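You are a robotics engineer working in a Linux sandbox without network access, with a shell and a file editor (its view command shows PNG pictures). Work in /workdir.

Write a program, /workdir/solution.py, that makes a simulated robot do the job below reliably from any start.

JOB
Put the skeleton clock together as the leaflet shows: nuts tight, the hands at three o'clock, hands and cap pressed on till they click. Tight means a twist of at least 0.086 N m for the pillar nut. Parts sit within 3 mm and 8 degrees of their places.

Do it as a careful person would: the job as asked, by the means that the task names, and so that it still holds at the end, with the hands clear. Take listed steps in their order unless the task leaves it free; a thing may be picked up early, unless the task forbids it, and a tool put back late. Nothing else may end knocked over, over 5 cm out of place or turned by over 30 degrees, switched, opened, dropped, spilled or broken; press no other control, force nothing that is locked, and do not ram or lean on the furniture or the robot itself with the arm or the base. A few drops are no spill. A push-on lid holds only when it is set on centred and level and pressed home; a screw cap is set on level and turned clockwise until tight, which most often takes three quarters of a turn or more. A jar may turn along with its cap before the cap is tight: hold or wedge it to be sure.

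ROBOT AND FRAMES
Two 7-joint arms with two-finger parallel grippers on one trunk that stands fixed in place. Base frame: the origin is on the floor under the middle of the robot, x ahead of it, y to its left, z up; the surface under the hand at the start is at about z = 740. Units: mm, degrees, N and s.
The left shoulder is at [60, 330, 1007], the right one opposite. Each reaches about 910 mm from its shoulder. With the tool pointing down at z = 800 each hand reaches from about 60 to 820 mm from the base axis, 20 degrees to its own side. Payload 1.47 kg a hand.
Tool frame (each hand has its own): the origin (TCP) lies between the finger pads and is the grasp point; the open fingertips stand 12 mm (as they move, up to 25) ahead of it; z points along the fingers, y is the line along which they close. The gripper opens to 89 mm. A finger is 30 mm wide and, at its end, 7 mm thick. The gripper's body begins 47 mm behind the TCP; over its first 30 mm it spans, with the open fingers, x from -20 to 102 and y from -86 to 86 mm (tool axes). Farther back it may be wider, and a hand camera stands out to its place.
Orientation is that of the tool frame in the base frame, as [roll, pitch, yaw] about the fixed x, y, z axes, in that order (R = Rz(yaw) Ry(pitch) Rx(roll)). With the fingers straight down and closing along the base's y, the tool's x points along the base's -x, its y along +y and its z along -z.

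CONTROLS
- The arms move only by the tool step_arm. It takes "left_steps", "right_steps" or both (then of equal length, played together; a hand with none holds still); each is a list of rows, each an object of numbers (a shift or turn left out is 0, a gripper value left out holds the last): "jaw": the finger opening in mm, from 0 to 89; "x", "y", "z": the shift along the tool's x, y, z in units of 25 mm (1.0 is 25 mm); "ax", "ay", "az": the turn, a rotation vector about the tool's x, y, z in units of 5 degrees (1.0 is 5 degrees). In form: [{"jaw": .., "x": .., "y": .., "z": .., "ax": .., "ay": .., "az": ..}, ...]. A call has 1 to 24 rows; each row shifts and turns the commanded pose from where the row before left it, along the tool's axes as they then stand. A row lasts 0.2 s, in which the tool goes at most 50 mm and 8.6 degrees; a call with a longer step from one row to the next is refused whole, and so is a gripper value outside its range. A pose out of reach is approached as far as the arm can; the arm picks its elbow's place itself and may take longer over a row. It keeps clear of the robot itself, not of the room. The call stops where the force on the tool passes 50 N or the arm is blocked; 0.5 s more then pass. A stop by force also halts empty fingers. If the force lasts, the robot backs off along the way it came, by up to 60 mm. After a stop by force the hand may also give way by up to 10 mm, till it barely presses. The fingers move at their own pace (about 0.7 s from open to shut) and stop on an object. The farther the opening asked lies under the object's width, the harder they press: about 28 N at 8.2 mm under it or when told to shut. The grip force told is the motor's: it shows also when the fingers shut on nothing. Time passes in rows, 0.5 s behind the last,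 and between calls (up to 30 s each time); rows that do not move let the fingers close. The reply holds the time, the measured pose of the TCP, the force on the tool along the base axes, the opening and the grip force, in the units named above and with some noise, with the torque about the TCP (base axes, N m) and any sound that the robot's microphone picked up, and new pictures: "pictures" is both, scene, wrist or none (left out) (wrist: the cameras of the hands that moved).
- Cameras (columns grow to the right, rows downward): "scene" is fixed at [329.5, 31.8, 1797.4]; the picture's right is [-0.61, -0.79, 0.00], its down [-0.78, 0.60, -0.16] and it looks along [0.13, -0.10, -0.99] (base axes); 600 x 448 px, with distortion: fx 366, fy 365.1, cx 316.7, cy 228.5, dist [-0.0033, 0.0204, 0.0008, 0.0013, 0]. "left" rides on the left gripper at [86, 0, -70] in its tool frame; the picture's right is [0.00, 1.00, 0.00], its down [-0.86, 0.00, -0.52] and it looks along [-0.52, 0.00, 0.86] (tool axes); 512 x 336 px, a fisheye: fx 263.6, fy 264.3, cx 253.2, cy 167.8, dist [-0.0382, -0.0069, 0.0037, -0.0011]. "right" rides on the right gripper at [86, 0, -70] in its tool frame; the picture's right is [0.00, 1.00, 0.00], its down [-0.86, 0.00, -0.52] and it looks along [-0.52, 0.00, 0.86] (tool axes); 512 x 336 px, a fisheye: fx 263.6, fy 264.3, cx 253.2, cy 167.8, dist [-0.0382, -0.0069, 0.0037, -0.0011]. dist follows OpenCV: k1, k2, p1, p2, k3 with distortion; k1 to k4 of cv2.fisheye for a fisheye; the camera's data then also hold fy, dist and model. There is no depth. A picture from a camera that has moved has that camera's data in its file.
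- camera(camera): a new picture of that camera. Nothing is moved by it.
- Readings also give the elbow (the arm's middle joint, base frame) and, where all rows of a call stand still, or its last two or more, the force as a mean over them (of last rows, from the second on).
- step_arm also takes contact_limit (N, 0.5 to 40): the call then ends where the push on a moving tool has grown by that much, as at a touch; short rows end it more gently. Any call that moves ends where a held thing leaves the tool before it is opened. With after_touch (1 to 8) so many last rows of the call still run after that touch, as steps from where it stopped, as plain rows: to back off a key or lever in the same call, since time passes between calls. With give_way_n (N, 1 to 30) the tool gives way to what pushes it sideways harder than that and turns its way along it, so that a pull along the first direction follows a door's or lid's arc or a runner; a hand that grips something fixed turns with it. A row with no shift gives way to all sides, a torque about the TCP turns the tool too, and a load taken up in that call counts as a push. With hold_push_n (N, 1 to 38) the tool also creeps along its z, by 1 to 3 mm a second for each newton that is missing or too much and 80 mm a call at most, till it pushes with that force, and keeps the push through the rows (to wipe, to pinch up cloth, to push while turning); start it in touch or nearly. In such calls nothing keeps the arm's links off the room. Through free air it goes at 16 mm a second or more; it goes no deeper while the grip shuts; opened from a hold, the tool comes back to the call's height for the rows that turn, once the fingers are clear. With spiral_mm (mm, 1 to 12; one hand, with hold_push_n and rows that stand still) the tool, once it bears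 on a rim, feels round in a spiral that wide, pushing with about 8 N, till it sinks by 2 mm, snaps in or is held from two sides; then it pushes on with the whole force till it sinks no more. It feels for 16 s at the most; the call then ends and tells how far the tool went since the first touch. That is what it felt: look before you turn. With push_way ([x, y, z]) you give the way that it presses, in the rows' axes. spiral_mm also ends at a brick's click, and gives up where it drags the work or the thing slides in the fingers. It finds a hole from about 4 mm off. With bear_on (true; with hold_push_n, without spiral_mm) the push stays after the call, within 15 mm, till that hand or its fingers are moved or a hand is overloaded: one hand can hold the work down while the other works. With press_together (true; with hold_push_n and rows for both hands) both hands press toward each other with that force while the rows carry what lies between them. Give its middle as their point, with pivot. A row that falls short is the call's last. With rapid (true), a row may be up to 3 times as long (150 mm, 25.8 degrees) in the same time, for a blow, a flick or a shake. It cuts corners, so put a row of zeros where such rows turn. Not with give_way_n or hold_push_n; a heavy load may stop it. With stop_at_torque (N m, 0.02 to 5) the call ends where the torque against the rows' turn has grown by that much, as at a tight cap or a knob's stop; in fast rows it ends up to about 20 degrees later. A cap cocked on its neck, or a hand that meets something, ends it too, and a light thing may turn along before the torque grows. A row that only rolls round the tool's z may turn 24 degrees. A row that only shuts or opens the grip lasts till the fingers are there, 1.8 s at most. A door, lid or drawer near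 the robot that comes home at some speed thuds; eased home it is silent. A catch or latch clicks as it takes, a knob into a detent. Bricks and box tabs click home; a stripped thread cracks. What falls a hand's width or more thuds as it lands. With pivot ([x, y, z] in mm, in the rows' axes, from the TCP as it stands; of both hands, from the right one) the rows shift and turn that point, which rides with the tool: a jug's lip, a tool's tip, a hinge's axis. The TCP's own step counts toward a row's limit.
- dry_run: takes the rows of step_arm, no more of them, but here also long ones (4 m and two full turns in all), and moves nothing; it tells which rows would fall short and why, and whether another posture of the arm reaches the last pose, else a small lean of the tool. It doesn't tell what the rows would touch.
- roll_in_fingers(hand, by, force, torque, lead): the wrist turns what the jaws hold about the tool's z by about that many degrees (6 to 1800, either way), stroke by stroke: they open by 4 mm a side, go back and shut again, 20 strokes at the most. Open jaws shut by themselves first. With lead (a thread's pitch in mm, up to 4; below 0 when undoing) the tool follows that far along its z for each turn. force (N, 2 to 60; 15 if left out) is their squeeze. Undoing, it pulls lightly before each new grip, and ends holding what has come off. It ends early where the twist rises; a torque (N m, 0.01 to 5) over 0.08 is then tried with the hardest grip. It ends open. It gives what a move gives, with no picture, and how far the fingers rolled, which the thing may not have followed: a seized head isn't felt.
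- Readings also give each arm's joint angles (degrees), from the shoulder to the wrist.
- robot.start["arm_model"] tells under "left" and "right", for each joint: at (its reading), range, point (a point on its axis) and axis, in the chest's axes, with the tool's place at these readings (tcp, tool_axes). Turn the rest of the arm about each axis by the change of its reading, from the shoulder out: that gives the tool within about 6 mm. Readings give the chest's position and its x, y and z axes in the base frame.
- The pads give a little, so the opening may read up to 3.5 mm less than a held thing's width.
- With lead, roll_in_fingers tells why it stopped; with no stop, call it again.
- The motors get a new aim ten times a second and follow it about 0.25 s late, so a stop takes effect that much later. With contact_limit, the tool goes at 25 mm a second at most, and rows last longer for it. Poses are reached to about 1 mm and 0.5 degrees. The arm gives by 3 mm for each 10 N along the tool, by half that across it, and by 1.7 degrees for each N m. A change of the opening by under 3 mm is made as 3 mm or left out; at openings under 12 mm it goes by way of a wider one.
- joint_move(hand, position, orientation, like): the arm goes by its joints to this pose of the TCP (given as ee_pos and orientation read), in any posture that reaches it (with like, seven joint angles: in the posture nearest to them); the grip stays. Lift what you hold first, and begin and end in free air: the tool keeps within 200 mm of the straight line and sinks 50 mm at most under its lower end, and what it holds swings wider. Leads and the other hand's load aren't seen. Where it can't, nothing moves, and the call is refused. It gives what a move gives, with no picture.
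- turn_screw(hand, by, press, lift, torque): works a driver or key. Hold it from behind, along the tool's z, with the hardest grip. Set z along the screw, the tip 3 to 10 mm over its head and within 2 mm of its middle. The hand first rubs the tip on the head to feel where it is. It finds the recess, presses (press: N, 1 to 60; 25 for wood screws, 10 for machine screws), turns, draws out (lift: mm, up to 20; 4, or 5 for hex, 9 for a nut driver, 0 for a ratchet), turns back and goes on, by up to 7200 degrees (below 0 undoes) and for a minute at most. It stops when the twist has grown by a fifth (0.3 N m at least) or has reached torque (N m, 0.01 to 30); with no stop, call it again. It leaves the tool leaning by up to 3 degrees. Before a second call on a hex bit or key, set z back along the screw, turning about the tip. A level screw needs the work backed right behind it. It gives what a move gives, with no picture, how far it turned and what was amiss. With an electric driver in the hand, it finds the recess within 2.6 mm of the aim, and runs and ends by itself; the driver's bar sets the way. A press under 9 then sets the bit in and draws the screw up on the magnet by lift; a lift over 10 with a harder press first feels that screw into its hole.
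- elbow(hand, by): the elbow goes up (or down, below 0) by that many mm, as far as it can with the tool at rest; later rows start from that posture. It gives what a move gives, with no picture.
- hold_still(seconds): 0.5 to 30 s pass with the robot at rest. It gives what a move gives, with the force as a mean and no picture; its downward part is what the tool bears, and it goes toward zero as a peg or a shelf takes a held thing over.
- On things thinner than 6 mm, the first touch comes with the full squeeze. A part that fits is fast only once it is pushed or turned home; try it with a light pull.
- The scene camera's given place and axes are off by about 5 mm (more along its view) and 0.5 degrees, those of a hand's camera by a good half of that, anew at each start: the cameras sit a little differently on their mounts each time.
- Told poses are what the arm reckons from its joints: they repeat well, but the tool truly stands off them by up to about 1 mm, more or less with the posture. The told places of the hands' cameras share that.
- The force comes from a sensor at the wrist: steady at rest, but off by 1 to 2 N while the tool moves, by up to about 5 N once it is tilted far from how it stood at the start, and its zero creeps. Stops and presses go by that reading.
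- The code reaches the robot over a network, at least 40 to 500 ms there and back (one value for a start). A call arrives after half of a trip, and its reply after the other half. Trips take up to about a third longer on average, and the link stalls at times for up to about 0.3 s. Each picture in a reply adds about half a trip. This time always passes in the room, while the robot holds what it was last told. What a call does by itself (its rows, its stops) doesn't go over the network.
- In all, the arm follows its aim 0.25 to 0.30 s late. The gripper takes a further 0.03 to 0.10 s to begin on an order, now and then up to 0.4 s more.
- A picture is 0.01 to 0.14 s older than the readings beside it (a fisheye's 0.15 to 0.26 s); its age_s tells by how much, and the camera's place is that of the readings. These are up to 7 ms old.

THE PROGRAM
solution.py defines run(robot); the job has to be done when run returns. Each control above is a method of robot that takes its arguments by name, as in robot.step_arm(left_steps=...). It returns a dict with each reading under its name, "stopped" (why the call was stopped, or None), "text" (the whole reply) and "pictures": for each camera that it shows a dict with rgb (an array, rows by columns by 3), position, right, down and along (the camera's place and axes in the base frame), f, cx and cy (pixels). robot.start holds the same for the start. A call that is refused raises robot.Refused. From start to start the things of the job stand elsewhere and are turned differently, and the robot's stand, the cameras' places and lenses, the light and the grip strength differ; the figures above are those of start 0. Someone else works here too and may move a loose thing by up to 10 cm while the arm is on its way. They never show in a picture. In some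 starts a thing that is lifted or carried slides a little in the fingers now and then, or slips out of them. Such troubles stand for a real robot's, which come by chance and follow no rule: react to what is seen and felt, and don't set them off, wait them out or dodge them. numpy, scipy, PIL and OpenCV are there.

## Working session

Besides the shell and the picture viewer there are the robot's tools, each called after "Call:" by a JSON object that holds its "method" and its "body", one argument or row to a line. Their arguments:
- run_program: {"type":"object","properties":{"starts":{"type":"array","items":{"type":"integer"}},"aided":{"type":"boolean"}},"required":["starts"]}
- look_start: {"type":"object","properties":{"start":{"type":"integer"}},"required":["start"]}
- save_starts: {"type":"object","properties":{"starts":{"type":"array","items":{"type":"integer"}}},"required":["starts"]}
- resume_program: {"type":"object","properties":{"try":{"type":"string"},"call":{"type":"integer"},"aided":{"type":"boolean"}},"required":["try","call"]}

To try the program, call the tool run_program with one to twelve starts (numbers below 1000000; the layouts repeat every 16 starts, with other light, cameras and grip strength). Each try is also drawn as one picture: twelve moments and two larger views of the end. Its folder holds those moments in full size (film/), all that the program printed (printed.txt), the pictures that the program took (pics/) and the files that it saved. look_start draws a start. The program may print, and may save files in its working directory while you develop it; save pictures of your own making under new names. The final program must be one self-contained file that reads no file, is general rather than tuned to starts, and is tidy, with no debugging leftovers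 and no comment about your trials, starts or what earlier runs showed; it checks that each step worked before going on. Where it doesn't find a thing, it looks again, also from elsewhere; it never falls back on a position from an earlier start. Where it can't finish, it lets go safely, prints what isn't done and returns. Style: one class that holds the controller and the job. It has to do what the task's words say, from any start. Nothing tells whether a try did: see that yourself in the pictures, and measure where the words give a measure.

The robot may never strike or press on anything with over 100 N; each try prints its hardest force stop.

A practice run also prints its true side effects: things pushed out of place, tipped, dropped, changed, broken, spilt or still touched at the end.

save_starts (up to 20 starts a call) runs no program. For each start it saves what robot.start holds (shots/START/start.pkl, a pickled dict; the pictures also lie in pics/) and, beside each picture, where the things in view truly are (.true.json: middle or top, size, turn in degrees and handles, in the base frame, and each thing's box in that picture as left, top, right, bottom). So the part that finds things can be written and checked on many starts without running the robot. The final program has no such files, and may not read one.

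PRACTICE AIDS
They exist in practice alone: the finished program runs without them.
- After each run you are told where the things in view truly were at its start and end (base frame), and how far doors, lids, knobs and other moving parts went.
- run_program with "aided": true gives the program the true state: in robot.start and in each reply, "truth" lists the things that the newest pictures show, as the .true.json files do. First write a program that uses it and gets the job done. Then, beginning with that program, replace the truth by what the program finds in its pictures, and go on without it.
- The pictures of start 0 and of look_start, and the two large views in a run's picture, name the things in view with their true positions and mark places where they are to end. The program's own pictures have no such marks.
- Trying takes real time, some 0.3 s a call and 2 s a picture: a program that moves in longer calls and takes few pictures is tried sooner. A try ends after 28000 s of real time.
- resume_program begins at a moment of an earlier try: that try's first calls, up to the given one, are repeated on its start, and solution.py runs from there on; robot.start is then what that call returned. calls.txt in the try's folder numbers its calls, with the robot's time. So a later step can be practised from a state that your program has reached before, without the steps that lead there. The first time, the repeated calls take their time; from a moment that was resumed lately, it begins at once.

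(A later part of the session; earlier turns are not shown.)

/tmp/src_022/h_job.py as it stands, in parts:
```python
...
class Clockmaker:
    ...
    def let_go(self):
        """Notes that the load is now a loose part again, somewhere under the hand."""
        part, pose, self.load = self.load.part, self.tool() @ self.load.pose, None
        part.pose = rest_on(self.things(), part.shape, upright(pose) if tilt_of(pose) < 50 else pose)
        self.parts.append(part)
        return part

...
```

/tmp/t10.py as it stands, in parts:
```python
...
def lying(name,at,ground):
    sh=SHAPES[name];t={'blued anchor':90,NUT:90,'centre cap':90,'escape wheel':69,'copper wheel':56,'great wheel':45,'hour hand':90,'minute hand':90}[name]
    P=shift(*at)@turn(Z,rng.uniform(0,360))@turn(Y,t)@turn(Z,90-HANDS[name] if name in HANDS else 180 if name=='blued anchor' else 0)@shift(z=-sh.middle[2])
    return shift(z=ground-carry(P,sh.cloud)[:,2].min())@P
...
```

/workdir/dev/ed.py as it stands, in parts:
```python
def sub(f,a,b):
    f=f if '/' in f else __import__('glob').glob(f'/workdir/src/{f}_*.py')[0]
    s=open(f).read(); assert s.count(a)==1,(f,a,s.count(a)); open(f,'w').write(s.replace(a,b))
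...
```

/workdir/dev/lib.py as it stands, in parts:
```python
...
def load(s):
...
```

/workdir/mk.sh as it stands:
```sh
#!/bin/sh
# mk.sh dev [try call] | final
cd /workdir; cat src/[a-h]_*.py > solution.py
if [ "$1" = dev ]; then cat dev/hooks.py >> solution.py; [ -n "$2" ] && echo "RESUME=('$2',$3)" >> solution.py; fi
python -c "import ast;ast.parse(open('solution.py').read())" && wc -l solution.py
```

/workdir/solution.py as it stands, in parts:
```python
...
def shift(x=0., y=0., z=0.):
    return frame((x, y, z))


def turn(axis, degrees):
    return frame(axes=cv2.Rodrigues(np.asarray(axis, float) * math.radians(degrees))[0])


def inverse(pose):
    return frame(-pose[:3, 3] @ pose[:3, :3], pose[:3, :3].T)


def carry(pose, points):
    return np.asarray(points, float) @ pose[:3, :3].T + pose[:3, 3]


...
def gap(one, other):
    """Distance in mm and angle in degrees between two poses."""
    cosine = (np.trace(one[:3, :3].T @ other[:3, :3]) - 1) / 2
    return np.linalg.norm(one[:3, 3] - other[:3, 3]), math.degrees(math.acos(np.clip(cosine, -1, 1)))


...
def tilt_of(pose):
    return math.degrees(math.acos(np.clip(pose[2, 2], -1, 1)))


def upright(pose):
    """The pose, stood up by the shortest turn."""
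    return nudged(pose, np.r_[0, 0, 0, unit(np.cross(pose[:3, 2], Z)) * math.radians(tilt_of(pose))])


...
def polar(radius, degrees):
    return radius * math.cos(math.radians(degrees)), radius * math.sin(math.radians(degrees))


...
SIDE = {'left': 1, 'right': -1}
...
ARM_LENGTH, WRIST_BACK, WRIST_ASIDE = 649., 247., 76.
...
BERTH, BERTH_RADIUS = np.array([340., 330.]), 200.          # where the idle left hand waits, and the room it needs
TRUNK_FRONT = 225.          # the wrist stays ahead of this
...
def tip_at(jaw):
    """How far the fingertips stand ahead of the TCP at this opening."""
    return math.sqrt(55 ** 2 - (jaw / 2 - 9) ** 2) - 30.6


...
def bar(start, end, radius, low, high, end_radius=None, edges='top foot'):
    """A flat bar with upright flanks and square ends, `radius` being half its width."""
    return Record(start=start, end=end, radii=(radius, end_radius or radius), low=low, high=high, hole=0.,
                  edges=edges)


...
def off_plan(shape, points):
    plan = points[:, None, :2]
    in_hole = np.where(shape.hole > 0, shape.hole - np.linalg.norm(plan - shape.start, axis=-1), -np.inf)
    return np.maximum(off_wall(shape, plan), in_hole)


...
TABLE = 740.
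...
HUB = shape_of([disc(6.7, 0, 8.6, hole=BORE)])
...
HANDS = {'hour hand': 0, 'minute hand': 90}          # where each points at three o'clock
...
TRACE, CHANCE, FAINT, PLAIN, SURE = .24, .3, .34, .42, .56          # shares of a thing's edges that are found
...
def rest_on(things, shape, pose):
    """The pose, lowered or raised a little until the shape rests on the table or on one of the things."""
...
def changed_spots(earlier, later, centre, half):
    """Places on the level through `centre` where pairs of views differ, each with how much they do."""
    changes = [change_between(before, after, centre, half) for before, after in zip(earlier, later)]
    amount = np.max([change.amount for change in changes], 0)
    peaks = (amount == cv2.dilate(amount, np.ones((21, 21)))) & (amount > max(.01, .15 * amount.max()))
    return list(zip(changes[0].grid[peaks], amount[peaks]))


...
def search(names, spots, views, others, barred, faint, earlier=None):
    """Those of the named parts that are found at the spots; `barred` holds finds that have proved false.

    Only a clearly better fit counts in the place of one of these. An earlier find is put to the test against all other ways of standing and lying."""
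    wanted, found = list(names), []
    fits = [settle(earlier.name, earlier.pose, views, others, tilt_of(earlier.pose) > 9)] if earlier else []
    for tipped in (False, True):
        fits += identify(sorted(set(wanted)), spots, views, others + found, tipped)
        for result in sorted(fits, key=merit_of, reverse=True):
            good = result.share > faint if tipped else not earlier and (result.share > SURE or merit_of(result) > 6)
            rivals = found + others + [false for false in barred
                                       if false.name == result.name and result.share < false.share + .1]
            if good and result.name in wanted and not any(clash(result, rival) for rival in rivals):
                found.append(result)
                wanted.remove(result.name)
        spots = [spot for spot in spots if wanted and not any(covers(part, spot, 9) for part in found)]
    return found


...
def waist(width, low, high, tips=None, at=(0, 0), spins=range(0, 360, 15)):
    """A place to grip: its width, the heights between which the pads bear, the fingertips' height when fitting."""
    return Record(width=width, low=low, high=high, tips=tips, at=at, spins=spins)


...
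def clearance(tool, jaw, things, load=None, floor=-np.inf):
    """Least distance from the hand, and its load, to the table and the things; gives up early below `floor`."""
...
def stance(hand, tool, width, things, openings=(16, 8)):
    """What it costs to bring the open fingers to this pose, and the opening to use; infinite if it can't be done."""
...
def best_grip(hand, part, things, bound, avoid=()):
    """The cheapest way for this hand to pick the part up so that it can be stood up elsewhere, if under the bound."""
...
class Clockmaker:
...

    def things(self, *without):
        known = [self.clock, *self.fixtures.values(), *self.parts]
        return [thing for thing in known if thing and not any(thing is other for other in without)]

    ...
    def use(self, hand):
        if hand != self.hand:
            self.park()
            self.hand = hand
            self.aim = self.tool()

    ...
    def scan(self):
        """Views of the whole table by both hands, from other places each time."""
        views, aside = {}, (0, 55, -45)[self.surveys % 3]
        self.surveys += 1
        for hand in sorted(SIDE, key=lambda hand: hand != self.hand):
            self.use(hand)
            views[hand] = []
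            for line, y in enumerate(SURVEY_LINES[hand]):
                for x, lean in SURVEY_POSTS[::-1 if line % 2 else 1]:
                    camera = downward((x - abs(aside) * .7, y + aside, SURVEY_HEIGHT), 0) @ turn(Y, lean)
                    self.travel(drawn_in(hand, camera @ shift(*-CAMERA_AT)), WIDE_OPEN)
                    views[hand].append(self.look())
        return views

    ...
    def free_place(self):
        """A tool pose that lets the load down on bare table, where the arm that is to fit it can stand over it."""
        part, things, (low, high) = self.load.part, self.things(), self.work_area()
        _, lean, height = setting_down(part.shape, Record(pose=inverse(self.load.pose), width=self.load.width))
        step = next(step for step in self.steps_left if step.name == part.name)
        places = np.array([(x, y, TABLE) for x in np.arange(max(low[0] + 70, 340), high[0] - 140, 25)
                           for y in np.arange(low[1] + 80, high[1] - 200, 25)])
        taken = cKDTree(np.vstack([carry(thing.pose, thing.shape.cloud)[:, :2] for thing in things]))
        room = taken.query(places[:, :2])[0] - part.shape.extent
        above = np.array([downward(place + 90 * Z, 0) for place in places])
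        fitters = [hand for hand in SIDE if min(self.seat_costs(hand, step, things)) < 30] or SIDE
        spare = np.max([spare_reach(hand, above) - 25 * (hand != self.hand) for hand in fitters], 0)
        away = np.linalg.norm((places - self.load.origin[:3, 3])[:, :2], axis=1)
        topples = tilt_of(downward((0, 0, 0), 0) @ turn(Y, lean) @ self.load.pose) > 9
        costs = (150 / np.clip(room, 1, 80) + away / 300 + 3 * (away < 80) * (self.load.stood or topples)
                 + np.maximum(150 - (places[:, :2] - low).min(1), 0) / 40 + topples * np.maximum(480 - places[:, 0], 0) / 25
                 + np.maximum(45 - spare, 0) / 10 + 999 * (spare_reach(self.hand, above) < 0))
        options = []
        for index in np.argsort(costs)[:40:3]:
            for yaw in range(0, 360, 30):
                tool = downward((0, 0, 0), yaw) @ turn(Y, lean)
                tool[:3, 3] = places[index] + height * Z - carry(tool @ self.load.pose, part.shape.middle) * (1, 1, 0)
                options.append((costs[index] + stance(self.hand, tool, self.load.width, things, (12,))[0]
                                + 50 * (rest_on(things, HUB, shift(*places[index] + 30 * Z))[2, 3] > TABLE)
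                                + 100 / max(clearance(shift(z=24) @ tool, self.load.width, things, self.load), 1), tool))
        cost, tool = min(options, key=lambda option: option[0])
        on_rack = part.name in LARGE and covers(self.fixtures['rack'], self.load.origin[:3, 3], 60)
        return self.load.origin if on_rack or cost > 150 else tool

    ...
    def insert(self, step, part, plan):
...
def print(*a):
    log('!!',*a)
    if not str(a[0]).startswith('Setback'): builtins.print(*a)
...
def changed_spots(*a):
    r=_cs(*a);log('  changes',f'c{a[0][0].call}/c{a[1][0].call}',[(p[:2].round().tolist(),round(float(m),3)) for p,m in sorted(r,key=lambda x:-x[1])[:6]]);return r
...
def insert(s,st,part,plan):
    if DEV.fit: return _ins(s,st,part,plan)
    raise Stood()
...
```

```bash
cd /workdir && cat src/g_plan.py; cat dev/hooks.py; cat dev/sum.sh
```

```text
# ---------------------------------------------------------------- grips and room

HORIZON = 25.          # clearances beyond this many mm are all alike
TIGHT = .3
MOST_LEAN = 62
PUSH = 45.          # the length of a stroke that pushes a part aside


def waist(width, low, high, tips=None, at=(0, 0), spins=range(0, 360, 15)):
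    """A place to grip: its width, the heights between which the pads bear, the fingertips' height when fitting."""
    return Record(width=width, low=low, high=high, tips=tips, at=at, spins=spins)


WAISTS = {
    'spring barrel': [waist(12, 13, 39, 28), waist(42.6, 3, 13)],
    'great wheel': [waist(12, 18, 39, 29), waist(12, 5, 16), waist(48, 16, 18)],
    'copper wheel': [waist(12, 23, 39, 29.5), waist(12, 0, 14.5), waist(40, 21, 23)],
    'escape wheel': [waist(12, 28, 39, 30.8), waist(12, 0, 19), waist(31.2, 26, 28)],
    'blued anchor': [waist(12, 28.4, 39, 31), waist(12, 0, 26)],
    'front plate': [waist(15, 0, 3.9, .5, np.multiply(at, .55), (heading(at), heading(at) + 180)) for at in PILLARS[1:]]
                   + [waist(15, 0, 3.9, .5, (0, -39), (90, -90))],
    'pillar nut': [waist(20, 0, 11, 2.5)],
    'small wheel': [waist(12, 1.5, 13.5, 5), waist(31.4, 0, 1.5)],
    'hour wheel': [waist(12, 6, 24.8, 15), waist(38, 4, 6)],
    'enamel dial': [waist(33.6, 0, 8.2, 1.5, polar(69, angle), (angle + 90, angle - 90)) for angle in range(0, 360, 30)],
    **{name: [waist(13.4, 0, 8.6),          # to fit it, one fingertip lies over the root of the blade
              waist(13.4, 0, 8.6, 3., spins=[way + side + off for side in (90, -90) for off in range(-30, 31, 15)])]
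       for name, way in HANDS.items()},
    'centre cap': [waist(13.6, 0, 8, 2)],
    'clock': [waist(4.6, FLOOR, CENTRE_TOP, 62)] + [waist(11, FLOOR, 60, 45, at) for at in PILLARS]
             + [waist(10, FLOOR, 80, 62, at) for at in DIAL_POSTS],
}


def straight_grips(name):
    """Grips from above along the part's bore, each a tool pose in the part's frame."""
    return [Record(pose=downward((*place.at, place.tips + tip_at(place.width)), spin), width=place.width)
            for place in WAISTS[name] if place.tips for spin in place.spins]


def grips_round(place):
    """Grips across a waist: the pose, its lean about the closing line, and how unsafe it is."""
    tip, length = tip_at(place.width), place.high - place.low
    line, inset = np.outer(np.linspace(place.low, place.high, 20), Z), min(2, length / 2)
    for height in np.linspace(place.low + inset, place.high - inset, 1 + int(length / 7) + (length > 4)):
        for lean, aside, depth in itertools.product(range(-180, 180, 12), (-12, -6, 0, 6, 12), (.5, 3, 6.5)):
            pose = downward((0, 0, height), 0) @ turn(Y, lean) @ shift(aside, 0, depth - tip)
            x, _, z = carry(inverse(pose), line).T
            borne = length * ((np.abs(x) < 14.5) & (z < tip) & (z > tip - 22)).mean()
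            if borne > min(3, .7 * length):
                yield pose, lean, 10 / (borne + 1) + abs(aside) / 16 + .6 / (depth + .3)


@functools.lru_cache(None)
def slanted_grips(name):
    """All grips of a part as stacks: tool poses, widths, how unsafe each is, the least cost of setting down."""
    poses, facts = [], []
    for place in WAISTS[name]:
        spins = np.array([shift(*place.at) @ turn(Z, spin) for spin in place.spins])
        for pose, lean, risk in grips_round(place):
            undone = min(abs(lean), 56)
            poses.append(spins @ pose)
            facts += [(place.width, risk, (undone / 30) ** 2 + (abs(lean) - undone) / 4)] * len(spins)
    if name in SMALL:
        height = SHAPES[name].high.max()
        for spin, side, aside, depth in itertools.product(range(0, 360, 12), (90, -90), (-10, 0, 10), (0, 2.5)):
            poses.append([shift(z=height / 2) @ turn(Z, spin) @ turn(X, side) @ shift(aside, 0, depth - tip_at(height))])
            facts.append((height, 2 - depth / 3 + abs(aside) / 16, 90 / 4))
    return (np.vstack(poses), *np.array(facts).T)


def clearance(tool, jaw, things, load=None, floor=-np.inf):
    """Least distance from the hand, and its load, to the table and the things; gives up early below `floor`."""
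    boxes = hand_boxes(round(jaw))
    points = carry(tool, corners(boxes))
    if load:
        points = np.vstack([points, carry(tool @ load.pose, load.part.shape.cloud[::3])])
    least, into = min(points[:, 2].min() - TABLE, HORIZON), inverse(tool)
    for thing in things:
        if least < floor:
            break
        near = points[np.linalg.norm(points - middle_of(thing), axis=1) < thing.shape.extent + least + 60]
        for stride in (13, 1) if len(near) else ():
            cloud = carry(into @ thing.pose, thing.shape.cloud[::stride])
            close = (np.abs(cloud - (25, 0, -140)) < np.add((88, 81, 165), least)).all(1)
            least = min(least, box_distance(boxes, cloud[close]))
            if least < floor:
                return least
        near = carry(inverse(thing.pose), near)
        near = near[near[:, 2] < thing.shape.high.max() + least]
        least = min(least, distance_to(thing.shape, near).min()) if len(near) else least
    return least


def stance(hand, tool, width, things, openings=(16, 8)):
    """What it costs to bring the open fingers to this pose, and the opening to use; infinite if it can't be done."""
    if not (reachable(hand, tool) and reachable(hand, shift(z=12) @ tool, 2)):
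        return np.inf, None
    room, jaw = max((clearance(tool, width + extra, things, floor=TIGHT), width + extra) for extra in openings)
    if room < TIGHT:
        return np.inf, None
    return 6 / min(room, 6) - 1 + (roll_of(hand, tool) / 110) ** 2 + 10 / spare_reach(hand, tool), jaw


def setting_down(shape, grip):
    """How to let a held part down as near to upright as may be: the cost, the tool's lean and its height."""
    options, hand = [], corners(hand_boxes(round(grip.width) + 10))
    for lean in range(-60, 61, 4):
        tool = downward((0, 0, 0), 0) @ turn(Y, lean)
        part = tool @ inverse(grip.pose)
        foot = (shape.cloud @ part[2, :3]).min() + part[2, 3]
        drop = max(0, foot - (hand @ tool[2, :3]).min() + 1.5)
        options.append(((lean / 30) ** 2 + tilt_of(part) / 4 + drop / 2.5 + max(drop - 4, 0), lean, drop - foot))
    return min(options)


def tried_before(tool, tried):
    return any(np.less(gap(tool, other), (8, 20)).all() for other in tried)


def best_grip(hand, part, things, bound, avoid=()):
    """The cheapest way for this hand to pick the part up so that it can be stood up elsewhere, if under the bound."""
    poses, widths, risks, least_down = slanted_grips(part.name)
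    spin = turn(Z, 0 if part.name in KEYED else heading(part.pose[2, :2]))
    tools = part.pose @ spin @ poses
    tilts = np.degrees(np.arccos(np.clip(-tools[:, 2, 2], -1, 1)))
    costs = risks + (tilts / 30) ** 2 + least_down
    kept = np.flatnonzero((tilts < MOST_LEAN) & (spare_reach(hand, tools) > 6))
    kept = kept[(tools[kept, 2, :3] @ corners(hand_boxes(20)).T).min(1) + tools[kept, 2, 3] > TABLE - 2]
    things = sorted([part, *things], key=lambda thing: np.linalg.norm(middle_of(thing) - middle_of(part)))
    best = None
    for index in kept[np.argsort(costs[kept])]:
        if costs[index] > bound:
            break
        tool, grip = tools[index], Record(pose=spin @ poses[index], width=widths[index])
        shut = box_distance(hand_boxes(grip.width + 1.6)[:8], carry(inverse(grip.pose), part.shape.cloud))
        if shut < .5 or tried_before(tool, avoid):
            continue
        cost, jaw = stance(hand, tool, grip.width, things)
        if costs[index] + cost < bound:
            cost += costs[index] - least_down[index] + setting_down(part.shape, grip)[0]
            if cost < bound:
                bound, best = cost, Record(hand=hand, grip=grip, jaw=jaw, cost=cost)
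    return best


def best_push(part, things, area):
    """A stroke with shut fingertips that pushes the part to where it has more room, if there is one."""
    points, body = carry(part.pose, part.shape.cloud), carry(part.pose, part.shape.middle * Z)
    ground, fingers = points[:, 2].min(), corners(hand_boxes(0))
    others = np.vstack([carry(thing.pose, thing.shape.cloud) for thing in things])
    standing = cKDTree(others[(others[:, 2] > ground + 4) & (others[:, 2] < ground + 45), :2])
    leans = [(0, 0, 0)] + [(*polar(.4, angle), 0) for angle in range(0, 360, 60)]
    holds = [(0, 0), (180, 0), *itertools.product((90, -90), (0, 11, -11))]
    options = []
    for angle in range(0, 360, 10):
        way = np.r_[polar(1, angle), 0]
        rooms = [standing.query((points + length * way)[:, :2])[0].min() for length in np.linspace(0, PUSH, 7)]
        goal = (body + PUSH * way)[:2]
        if min(rooms) > min(rooms[0], 3) - 1 and (area[0] + 60 < goal).all() and (goal < area[1] - 60).all():
            gain = min(standing.query(goal)[0], 60) - way[0] * max(body[0] - 700, 0) / 4
            options += [(8 * np.linalg.norm(lean) + abs(aside) / 2 - gain, way,
                         downward(aside * np.cross(Z, way), angle + yaw, lean) @ shift(z=-tip_at(0)))
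                        for yaw, aside in holds for lean in leans]
    for _, way, tool in sorted(options, key=lambda option: option[0]):
        tool = shift(*body[:2], ground + 2.5 - carry(tool, fingers)[:, 2].min()) @ tool
        starts = (shift(*-back * way) @ tool for back in range(14, 80, 4))
        start = next((start for start in starts if clearance(start, 0, [part], floor=1.5) > 1.5), None)
        for hand in SIDE if start is not None else ():
            stations = [start @ shift(z=-40)] + [shift(*length * way) @ start for length in (0, PUSH / 2, PUSH)]
            if all(reachable(hand, pose) and clearance(pose, 0, things, floor=.5) > .5 for pose in stations):
                return Record(hand=hand, stations=stations)
    return None


# ---- dev hooks
import builtins,pickle,time,traceback,os,sys
np.set_printoptions(precision=1,suppress=True,linewidth=220)
LOG=open('log.txt','w');DEV=Record(calls=0,shots=[],truth={},me=None,depth=0)
def log(*a): builtins.print(*a,file=LOG,flush=True)
def print(*a):
    log('!!',*a)
    if not str(a[0]).startswith('Setback'): builtins.print(*a)
def ps(T): return f"{T[:3,3].round(1)} y{heading(T[:,0] if not 9<tilt_of(T)<171 else T[:,2]):.1f} t{tilt_of(T):.1f}"
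def desc(p):
    if not p: return str(p)
    s=f"{p.name} {ps(p.pose)} s{getattr(p,'share',0):.2f}"
    T=[t for t in DEV.truth.get(p.name,[])]
    if T:
        t=min(T,key=lambda t:np.linalg.norm(middle_of(p)-t['centre']));s+=f" (err {(middle_of(p)-t['centre']).round(0)} y{t['yaw']} t{t['tilt']})"
    return s
def hook(name,before=None,after=None):
    old=getattr(Clockmaker,name)
    def new(s,*a,**k):
        if before: before(s,*a,**k)
        r=old(s,*a,**k)
        if after: after(s,r,*a,**k)
        return r
    setattr(Clockmaker,name,new)
def F(s): return np.array(s.state[s.hand+'_wrist_force'])
def stamp(s): return f"[c{DEV.calls} t{s.state['clock']:.0f} cpu{time.process_time():.0f}]"
def _order(s,r,control,**k):
    DEV.calls+=1
    if s.state.get('truth'):
        for n in {t['name'] for t in s.state['truth']}: DEV.truth[n]=[t for t in s.state['truth'] if t['name']==n]
    if s.state.get('heard'): log('    heard',s.state['heard'])
    if r and 'as much as' not in r: log('    stop',stamp(s),r[:150],F(s))
    if control=='roll_in_fingers': log('    rolled',s.state.get('fingers rolled'),s.state.get('strokes'),ps(s.tool()),s.state[s.hand+'_moment'])
    if 'hold_push_n' in k: log('    push',k['hold_push_n'],ps(s.tool()),F(s))
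hook('order',after=_order)
def _look(s,v):
    p=dict(s.state['pictures'][s.hand]);T=s.tool();ok,jpg=cv2.imencode('.png',p.pop('rgb'));p.update(png=jpg,tcp=T[:3,3],R=T[:3,:3],jaw=s.jaw(),hand=s.hand,call=DEV.calls,tag=sys._getframe(2).f_code.co_name,truth=s.state.get('truth'),mount=s.mounts[s.hand])
    v.call=DEV.calls
    with open('shots.pkl','ab') as f: pickle.dump(p,f)
hook('look',after=_look)
def save(s):
    d={k:v for k,v in vars(s).items() if k not in('robot','state','placed','outlook')};d['clock']=Record(**{**vars(s.clock),'shape':None}) if s.clock else None
    for k in('parts','barred'): d[k]=[Record(**{**vars(p),'shape':None}) for p in d[k]]
    d['fixtures']={n:Record(**{**vars(p),'shape':None}) for n,p in d['fixtures'].items()}
    with open('states.pkl','ab') as f: pickle.dump((DEV.calls,d),f)
def restore(s,path,call):
    s.ready=True
    f=open(path,'rb')
    while True:
        c,d=pickle.load(f)
        if c==call: break
    vars(s).update(d);DEV.calls=call;S={**SHAPES,'peg board':PEG_BOARD,'rack':RACK,'leaflet':LEAFLET,'clock':CLOCK}
    for p in s.things()+s.barred: p.shape=S[p.name]
    s.steps_left=STEPS[len(STEPS)-len(s.steps_left):]
    for st in STEPS[:len(STEPS)-len(s.steps_left)]: s.clock.shape=joined(s.clock.shape,SHAPES[st.name],st.seat[:3,3])
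hook('locate',before=lambda s,n:(save(s),log('==',n.name,stamp(s))))
hook('examine',before=lambda s,p:(save(s),log('  examine',desc(p))),after=lambda s,r,p:log('   ->',s.hand,desc(r),stamp(s),J(s)))
hook('calibrate_camera',after=lambda s,r,v:log('calib',s.hand,s.mounts[s.hand][:3,3],np.degrees(rotvec(s.mounts[s.hand][:3,:3])).round(2).tolist(),ps(s.clock.pose),stamp(s)))
hook('take_stock',after=lambda s,r,v:log('stock',stamp(s),*['\n     '+desc(p) for p in s.things()],'\n     missing',s.missing()))
hook('grasp',before=lambda s,t,p:log('  grasp',t.name,p.hand,'w',p.grip.width,'jaw',p.jaw,f"tilt {180-tilt_of(t.pose@p.grip.pose):.0f} roll {roll_of(p.hand,t.pose@p.grip.pose):.0f} cost {getattr(p,'cost',0):.1f}"),after=lambda s,r,t,p:log('   held',s.jaw(),twist_between(r,s.tool())[:3],F(s)))
hook('free_place',after=lambda s,r:log('  place',ps(r@s.load.pose),f'tool tilt {180-tilt_of(r):.0f} roll {roll_of(s.hand,r):.0f}'))
hook('slide_down',after=lambda s,r,t,l,f:log(f'    slide to {l:.1f}: {r:.1f}',twist_between(t,s.tool())[:2],F(s)))
hook('finish',after=lambda s,r,st:log('  DONE',desc(s.placed.part),stamp(s)))
hook('confirm',after=lambda s,r,st:log(f'    confirm c{DEV.calls} skew {r:.1f}',twist_between(s.seat_of(st),s.placed.part.pose)[:3]))
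def _cc(s,r,v,o): log('    clock',ps(s.clock.pose),f'{s.clock.share:.2f}',[(t['centre'][:2],t['yaw']) for t in DEV.truth.get('clock back',[])])
hook('check_clock',after=_cc)
hook('shove',after=lambda s,r,g:log('    shove',ps(s.tool()),F(s),s.jaw()))
class Abort(Exception): pass
LIMIT=Record(setbacks=9,time=3800)
def _abort(s,*a,**k):
    if open('log.txt').read().count('!! Setback')>LIMIT.setbacks or s.state['clock']>LIMIT.time: raise Abort()
hook('place',before=_abort);hook('hunt',before=_abort);hook('finish',before=_abort)
def J(s):
    a=unit(np.cross(Z,carry(s.tool(),-WRIST_BACK*Z)-SHOULDER[s.hand]));e=np.array(s.state[s.hand+'_elbow'])
    return f"J{np.round(s.state[s.hand+'_joint angles']).astype(int).tolist()} side {(e-SHOULDER[s.hand])@a:.0f} ez {e[2]:.0f}"
hook('move_by_joints',before=lambda s,g,l:log('    joints',sys._getframe(2).f_code.co_name,stamp(s),J(s)))
hook('find_clock',after=lambda s,r:log('  clock',ps(s.clock.pose),round(s.clock.share,2),stamp(s)))
hook('recover',before=lambda s:log('  recover',stamp(s),ps(s.tool()),s.jaw(),J(s),[l for l in s.state['text'].split('\n') if not l.startswith(('left_','right_','chest','clock','truth'))]))
_fit=fit
def fit(shape,guess,views,*a,**k):
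    r=_fit(shape,guess,views,*a,**k);who=sys._getframe(1).f_code.co_name
    if who in('grasp','line_up','check_clock','confirm','draw_clock_near'):
        d=twist_between(guess,r.pose);log(f'    {who} c{DEV.calls}',d[:3],np.degrees(d[3:]),f's{r.share:.2f} L{r.length:.0f}')
    return r
_cs=changed_spots
def changed_spots(*a):
    r=_cs(*a);log('  changes',f'c{a[0][0].call}/c{a[1][0].call}',[(p[:2].round().tolist(),round(float(m),3)) for p,m in sorted(r,key=lambda x:-x[1])[:6]]);return r
hook('trace',after=lambda s,r,n:log('  traced',[desc(p) for p in s.known(n)],stamp(s),[(t['centre'],t['tilt']) for t in DEV.truth.get(n,[])]))
hook('look_out',after=lambda s,r:log('    lookout',stamp(s),J(s)))
hook('push_aside',before=lambda s,p:log('  push',desc(p),stamp(s)),after=lambda s,r,p:log('   pushed',desc(p),stamp(s)))
RESUME=None
def run(robot):
    s=Clockmaker(robot)
    if RESUME: restore(s,f'/workdir/runs/{RESUME[0]}/states.pkl',RESUME[1]);s.get_ready=lambda:None
    try: s.assemble()
    except Abort: builtins.print('aborted at',s.steps_left[0].name)
    except Exception: log(traceback.format_exc());builtins.print(traceback.format_exc()[-400:])
    log('end',stamp(s));builtins.print(stamp(s),'setbacks',open('log.txt').read().count('!! Setback'))
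#!/bin/sh
# sum.sh NNN : setbacks and ends of a batch
cd /workdir/runs; for d in $1_start*; do echo "# $d"; awk '/^== /{n=$2" "$3" "$4} /^!! /{print "  ",n,":",substr($0,4,150)} /^Traceback/{print "   CRASH"} /^end/{print "  ",$0}' $d/log.txt; done
```

```bash
cd /workdir && cp -r src /tmp/src_024 && awk 'length>120{print FILENAME":"FNR": "length": "$0}' src/*.py; cat dev/ed.py
```

```text
src/b_arm.py:52: 121:     return np.min([ARM_LENGTH - stretch, stretch - 150, np.min(apart, 0) - BERTH_RADIUS, wrist[..., 0] - TRUNK_FRONT], 0)
src/c_shapes.py:125: 122:     points = np.hstack([rims[:, :3] + 0 * eyes] + [sides[:, :3] + sides[:, 3:4] * (toward + s * across) for s in (1, -1)])
src/d_kit.py:74: 124:                              + [bar(polar(4.8, way), polar(19.9, way), 2.4, 26.2, 28.4, edges='top') for way in (47, -55)]),
src/f_search.py:32: 128:         weight = part.seen * cv2.blur(part.seen * 1., (9, 9)) ** 4 * (np.linalg.norm(part.grid - part.eye, axis=2) / 200) ** -20
src/f_search.py:103: 121:             under = (off_plan(thing.shape, carry(inverse(thing.pose), points)) < -1) & broad & (tops < points[:, 2:] + 6)
src/f_search.py:211: 125:         ways = [(yaw, tilt, spin - HANDS[name]) for yaw in headings for tilt in (30, 60, 90, 120, 180) for spin in (90, -90)]
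src/f_search.py:298: 127:         if len(earlier) < (12 if tipped else 7) and not any(np.less(gap(guess.pose, pose), (3, 10)).all() for pose in earlier):
src/f_search.py:325: 150:     Only a clearly better fit counts in the place of one of these. An earlier find is put to the test against all other ways of standing and lying."""
src/g_plan.py:27: 121:     'enamel dial': [waist(33.6, 0, 8.2, 1.5, polar(69, angle), (angle + 90, angle - 90)) for angle in range(0, 360, 30)],
src/g_plan.py:69: 121:             poses.append([shift(z=height / 2) @ turn(Z, spin) @ turn(X, side) @ shift(aside, 0, depth - tip_at(height))])
src/h_job.py:361: 121:         """Looks for a lost part where the table has changed during the step, and last where such a part stood before."""
src/h_job.py:366: 122:         for spot, amount in changed_spots(before.views, now.views, np.r_[(low + high) / 2, TABLE + 10], (high - low) / 2):
src/h_job.py:476: 127:             best = best_grip(hand, part, self.things(part, *without), best.cost - 2 if best else 70, self.failed_grips) or best
src/h_job.py:494: 124:                  + np.maximum(150 - (places[:, :2] - low).min(1), 0) / 40 + topples * np.maximum(480 - places[:, 0], 0) / 25
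src/h_job.py:503: 121:                                 + 100 / max(clearance(shift(z=24) @ tool, self.load.width, things, self.load), 1), tool))
src/h_job.py:553: 121:         part.pose, part.share = rest_on(self.things(), part.shape, upright(pose) if tilt_of(pose) < 50 else pose), CHANCE
src/h_job.py:801: 121:         """Leaves the working hand empty and in free air; a load that can't be taken to a free place is let down here."""
src/h_job.py:822: 121:         """Puts the step's part on its pin, unless it is fast there already, or else stands it where that can be done."""
def sub(f,a,b):
    f=f if '/' in f else __import__('glob').glob(f'/workdir/src/{f}_*.py')[0]
    s=open(f).read(); assert s.count(a)==1,(f,a,s.count(a)); open(f,'w').write(s.replace(a,b))
def method(name,new,f='/workdir/src/h_job.py',ind='    '):
    import re
    s=open(f).read();m=re.search(rf'^{ind}def {name}\(.*?(?=^{ind}def |^{ind}# ---|^def |^@|\Z)',s,re.S|re.M);assert m,name
    tail='\n' if ind else '\n\n'
    open(f,'w').write(s[:m.start()]+(new.strip('\n')+'\n'+tail if new.strip() else '')+s[m.end():])
def func(f,name,new): method(name,new,__import__('glob').glob(f'/workdir/src/{f}_*.py')[0],'')
```

```bash
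cd /workdir && cat > /tmp/tidy.py <<'EOF'
import sys; sys.path.insert(0,'dev')
from ed import *
sub('b',"""    return np.min([ARM_LENGTH - stretch, stretch - 150, np.min(apart, 0) - BERTH_RADIUS, wrist[..., 0] - TRUNK_FRONT], 0)""",
"""    margins = [ARM_LENGTH - stretch, stretch - 150, np.min(apart, 0) - BERTH_RADIUS, wrist[..., 0] - TRUNK_FRONT]
    return np.min(margins, 0)""")
sub('c',"""    points = np.hstack([rims[:, :3] + 0 * eyes] + [sides[:, :3] + sides[:, 3:4] * (toward + s * across) for s in (1, -1)])""",
"""    grazed = [sides[:, :3] + sides[:, 3:4] * (toward + sign * across) for sign in (1, -1)]
    points = np.hstack([rims[:, :3] + 0 * eyes, *grazed])""")
sub('d',"""                             + [bar(polar(4.8, way), polar(19.9, way), 2.4, 26.2, 28.4, edges='top') for way in (47, -55)]),""",
"""                             + [bar(polar(4.8, way), polar(19.9, way), 2.4, 26.2, 28.4, edges='top')
                                for way in (47, -55)]),""")
sub('f',"""        weight = part.seen * cv2.blur(part.seen * 1., (9, 9)) ** 4 * (np.linalg.norm(part.grid - part.eye, axis=2) / 200) ** -20
""","""        distance = np.linalg.norm(part.grid - part.eye, axis=2)
        weight = part.seen * cv2.blur(part.seen * 1., (9, 9)) ** 4 * (distance / 200) ** -20
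""")
sub('f',"""            under = (off_plan(thing.shape, carry(inverse(thing.pose), points)) < -1) & broad & (tops < points[:, 2:] + 6)
""","""            within = off_plan(thing.shape, carry(inverse(thing.pose), points)) < -1
            under = within & broad & (tops < points[:, 2:] + 6)
""")
sub('f',"""        ways = [(yaw, tilt, spin - HANDS[name]) for yaw in headings for tilt in (30, 60, 90, 120, 180) for spin in (90, -90)]
""","""        ways = [(yaw, tilt, spin - HANDS[name]) for yaw in headings for tilt in (30, 60, 90, 120, 180)
                for spin in (90, -90)]
""")
sub('f',"""        if len(earlier) < (12 if tipped else 7) and not any(np.less(gap(guess.pose, pose), (3, 10)).all() for pose in earlier):
""","""        repeats = (np.less(gap(guess.pose, pose), (3, 10)).all() for pose in earlier)
        if len(earlier) < (12 if tipped else 7) and not any(repeats):
""")
sub('f','''    """Those of the named parts that are found at the spots; `barred` holds finds that have proved false.

    Only a clearly better fit counts in the place of one of these. An earlier find is put to the test against all other ways of standing and lying."""''',
'''    """Those of the named parts that are found at the spots.

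    `barred` holds finds that have proved false; in their places only a clearly better fit counts.
    An `earlier` find is put to the test against all other ways of standing and lying."""''')
sub('g',"""    'enamel dial': [waist(33.6, 0, 8.2, 1.5, polar(69, angle), (angle + 90, angle - 90)) for angle in range(0, 360, 30)],
""","""    'enamel dial': [waist(33.6, 0, 8.2, 1.5, polar(69, angle), (angle + 90, angle - 90))
                    for angle in range(0, 360, 30)],
""")
sub('g',"""            poses.append([shift(z=height / 2) @ turn(Z, spin) @ turn(X, side) @ shift(aside, 0, depth - tip_at(height))])
""","""            across_faces = shift(z=height / 2) @ turn(Z, spin) @ turn(X, side)
            poses.append([across_faces @ shift(aside, 0, depth - tip_at(height))])
""")
sub('h','''        """Looks for a lost part where the table has changed during the step, and last where such a part stood before."""''',
'''        """Looks for a lost part where the table has changed during the step, and last where such a part stood."""''')
sub('h',"""        for spot, amount in changed_spots(before.views, now.views, np.r_[(low + high) / 2, TABLE + 10], (high - low) / 2):
""","""        centre = np.r_[(low + high) / 2, TABLE + 10]
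        for spot, amount in changed_spots(before.views, now.views, centre, (high - low) / 2):
""")
sub('h',"""        best = None
        for hand in sorted(SIDE, key=lambda hand: hand != self.hand):
            best = best_grip(hand, part, self.things(part, *without), best.cost - 2 if best else 70, self.failed_grips) or best
""","""        best, things = None, self.things(part, *without)
        for hand in self.hands():
            best = best_grip(hand, part, things, best.cost - 2 if best else 70, self.failed_grips) or best
""")
sub('h',"""        for hand in sorted(SIDE, key=lambda hand: hand != self.hand):
            self.use(hand)
            views[hand] = []""","""        for hand in self.hands():
            self.use(hand)
            views[hand] = []""")
sub('h',"""        for hand in sorted(SIDE, key=lambda hand: hand != self.hand):
            self.use(hand)
            self.calibrate_camera""","""        for hand in self.hands():
            self.use(hand)
            self.calibrate_camera""")
sub('h',"""    def things(self, *without):""",'''    def hands(self):
        """Both hands, the working one first."""
        return sorted(SIDE, key=lambda hand: hand != self.hand)

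    def things(self, *without):''')
sub('h',"""                 + np.maximum(150 - (places[:, :2] - low).min(1), 0) / 40 + topples * np.maximum(480 - places[:, 0], 0) / 25
""","""                 + np.maximum(150 - (places[:, :2] - low).min(1), 0) / 40
                 + topples * np.maximum(480 - places[:, 0], 0) / 25
""")
sub('h',"""                options.append((costs[index] + stance(self.hand, tool, self.load.width, things, (12,))[0]
                                + 50 * (rest_on(things, HUB, shift(*places[index] + 30 * Z))[2, 3] > TABLE)
                                + 100 / max(clearance(shift(z=24) @ tool, self.load.width, things, self.load), 1), tool))
""","""                headroom = clearance(shift(z=24) @ tool, self.load.width, things, self.load)
                options.append((costs[index] + stance(self.hand, tool, self.load.width, things, (12,))[0]
                                + 50 * (rest_on(things, HUB, shift(*places[index] + 30 * Z))[2, 3] > TABLE)
                                + 100 / max(headroom, 1), tool))
""")
sub('h',"""        part.pose, part.share = rest_on(self.things(), part.shape, upright(pose) if tilt_of(pose) < 50 else pose), CHANCE
""","""        part.pose = rest_on(self.things(), part.shape, upright(pose) if tilt_of(pose) < 50 else pose)
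        part.share = CHANCE
""")
sub('h','''"""Leaves the working hand empty and in free air; a load that can't be taken to a free place is let down here."""''',
'''"""Leaves the working hand empty and in free air; a load that can't be taken away is let down here."""''')
sub('h','''"""Puts the step's part on its pin, unless it is fast there already, or else stands it where that can be done."""''',
'''"""Puts the step's part on its pin, unless it is fast there already, or else stands it up for that."""''')
EOF
python /tmp/tidy.py && awk 'length>120{print FILENAME":"FNR": "length": "$0}' src/*.py; ./mk.sh final && export OMP_NUM_THREADS=1 && python -c "import solution; print('ok')"; python -m pyflakes solution.py 2>&1 | head; 
python - <<'EOF'
import ast,builtins,re
src=open('/workdir/solution.py').read()
tree=ast.parse(src)
# unused top-level names / methods
names=[n.name for n in ast.walk(tree) if isinstance(n,(ast.FunctionDef,ast.ClassDef))]
for n in tree.body:
    if isinstance(n,ast.Assign):
        for t in n.targets: names+=[x.id for x in ast.walk(t) if isinstance(x,ast.Name)]
for n in names:
    if len(re.findall(r'\b'+n+r'\b',src))<2: print('unused',n)
EOF
```

```text
1998 solution.py
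ok
python3.13: No module named pyflakes
unused __init__
```

```bash
cd /workdir && cp solution.py /tmp/final_025.py
```

```text
(no output)
```

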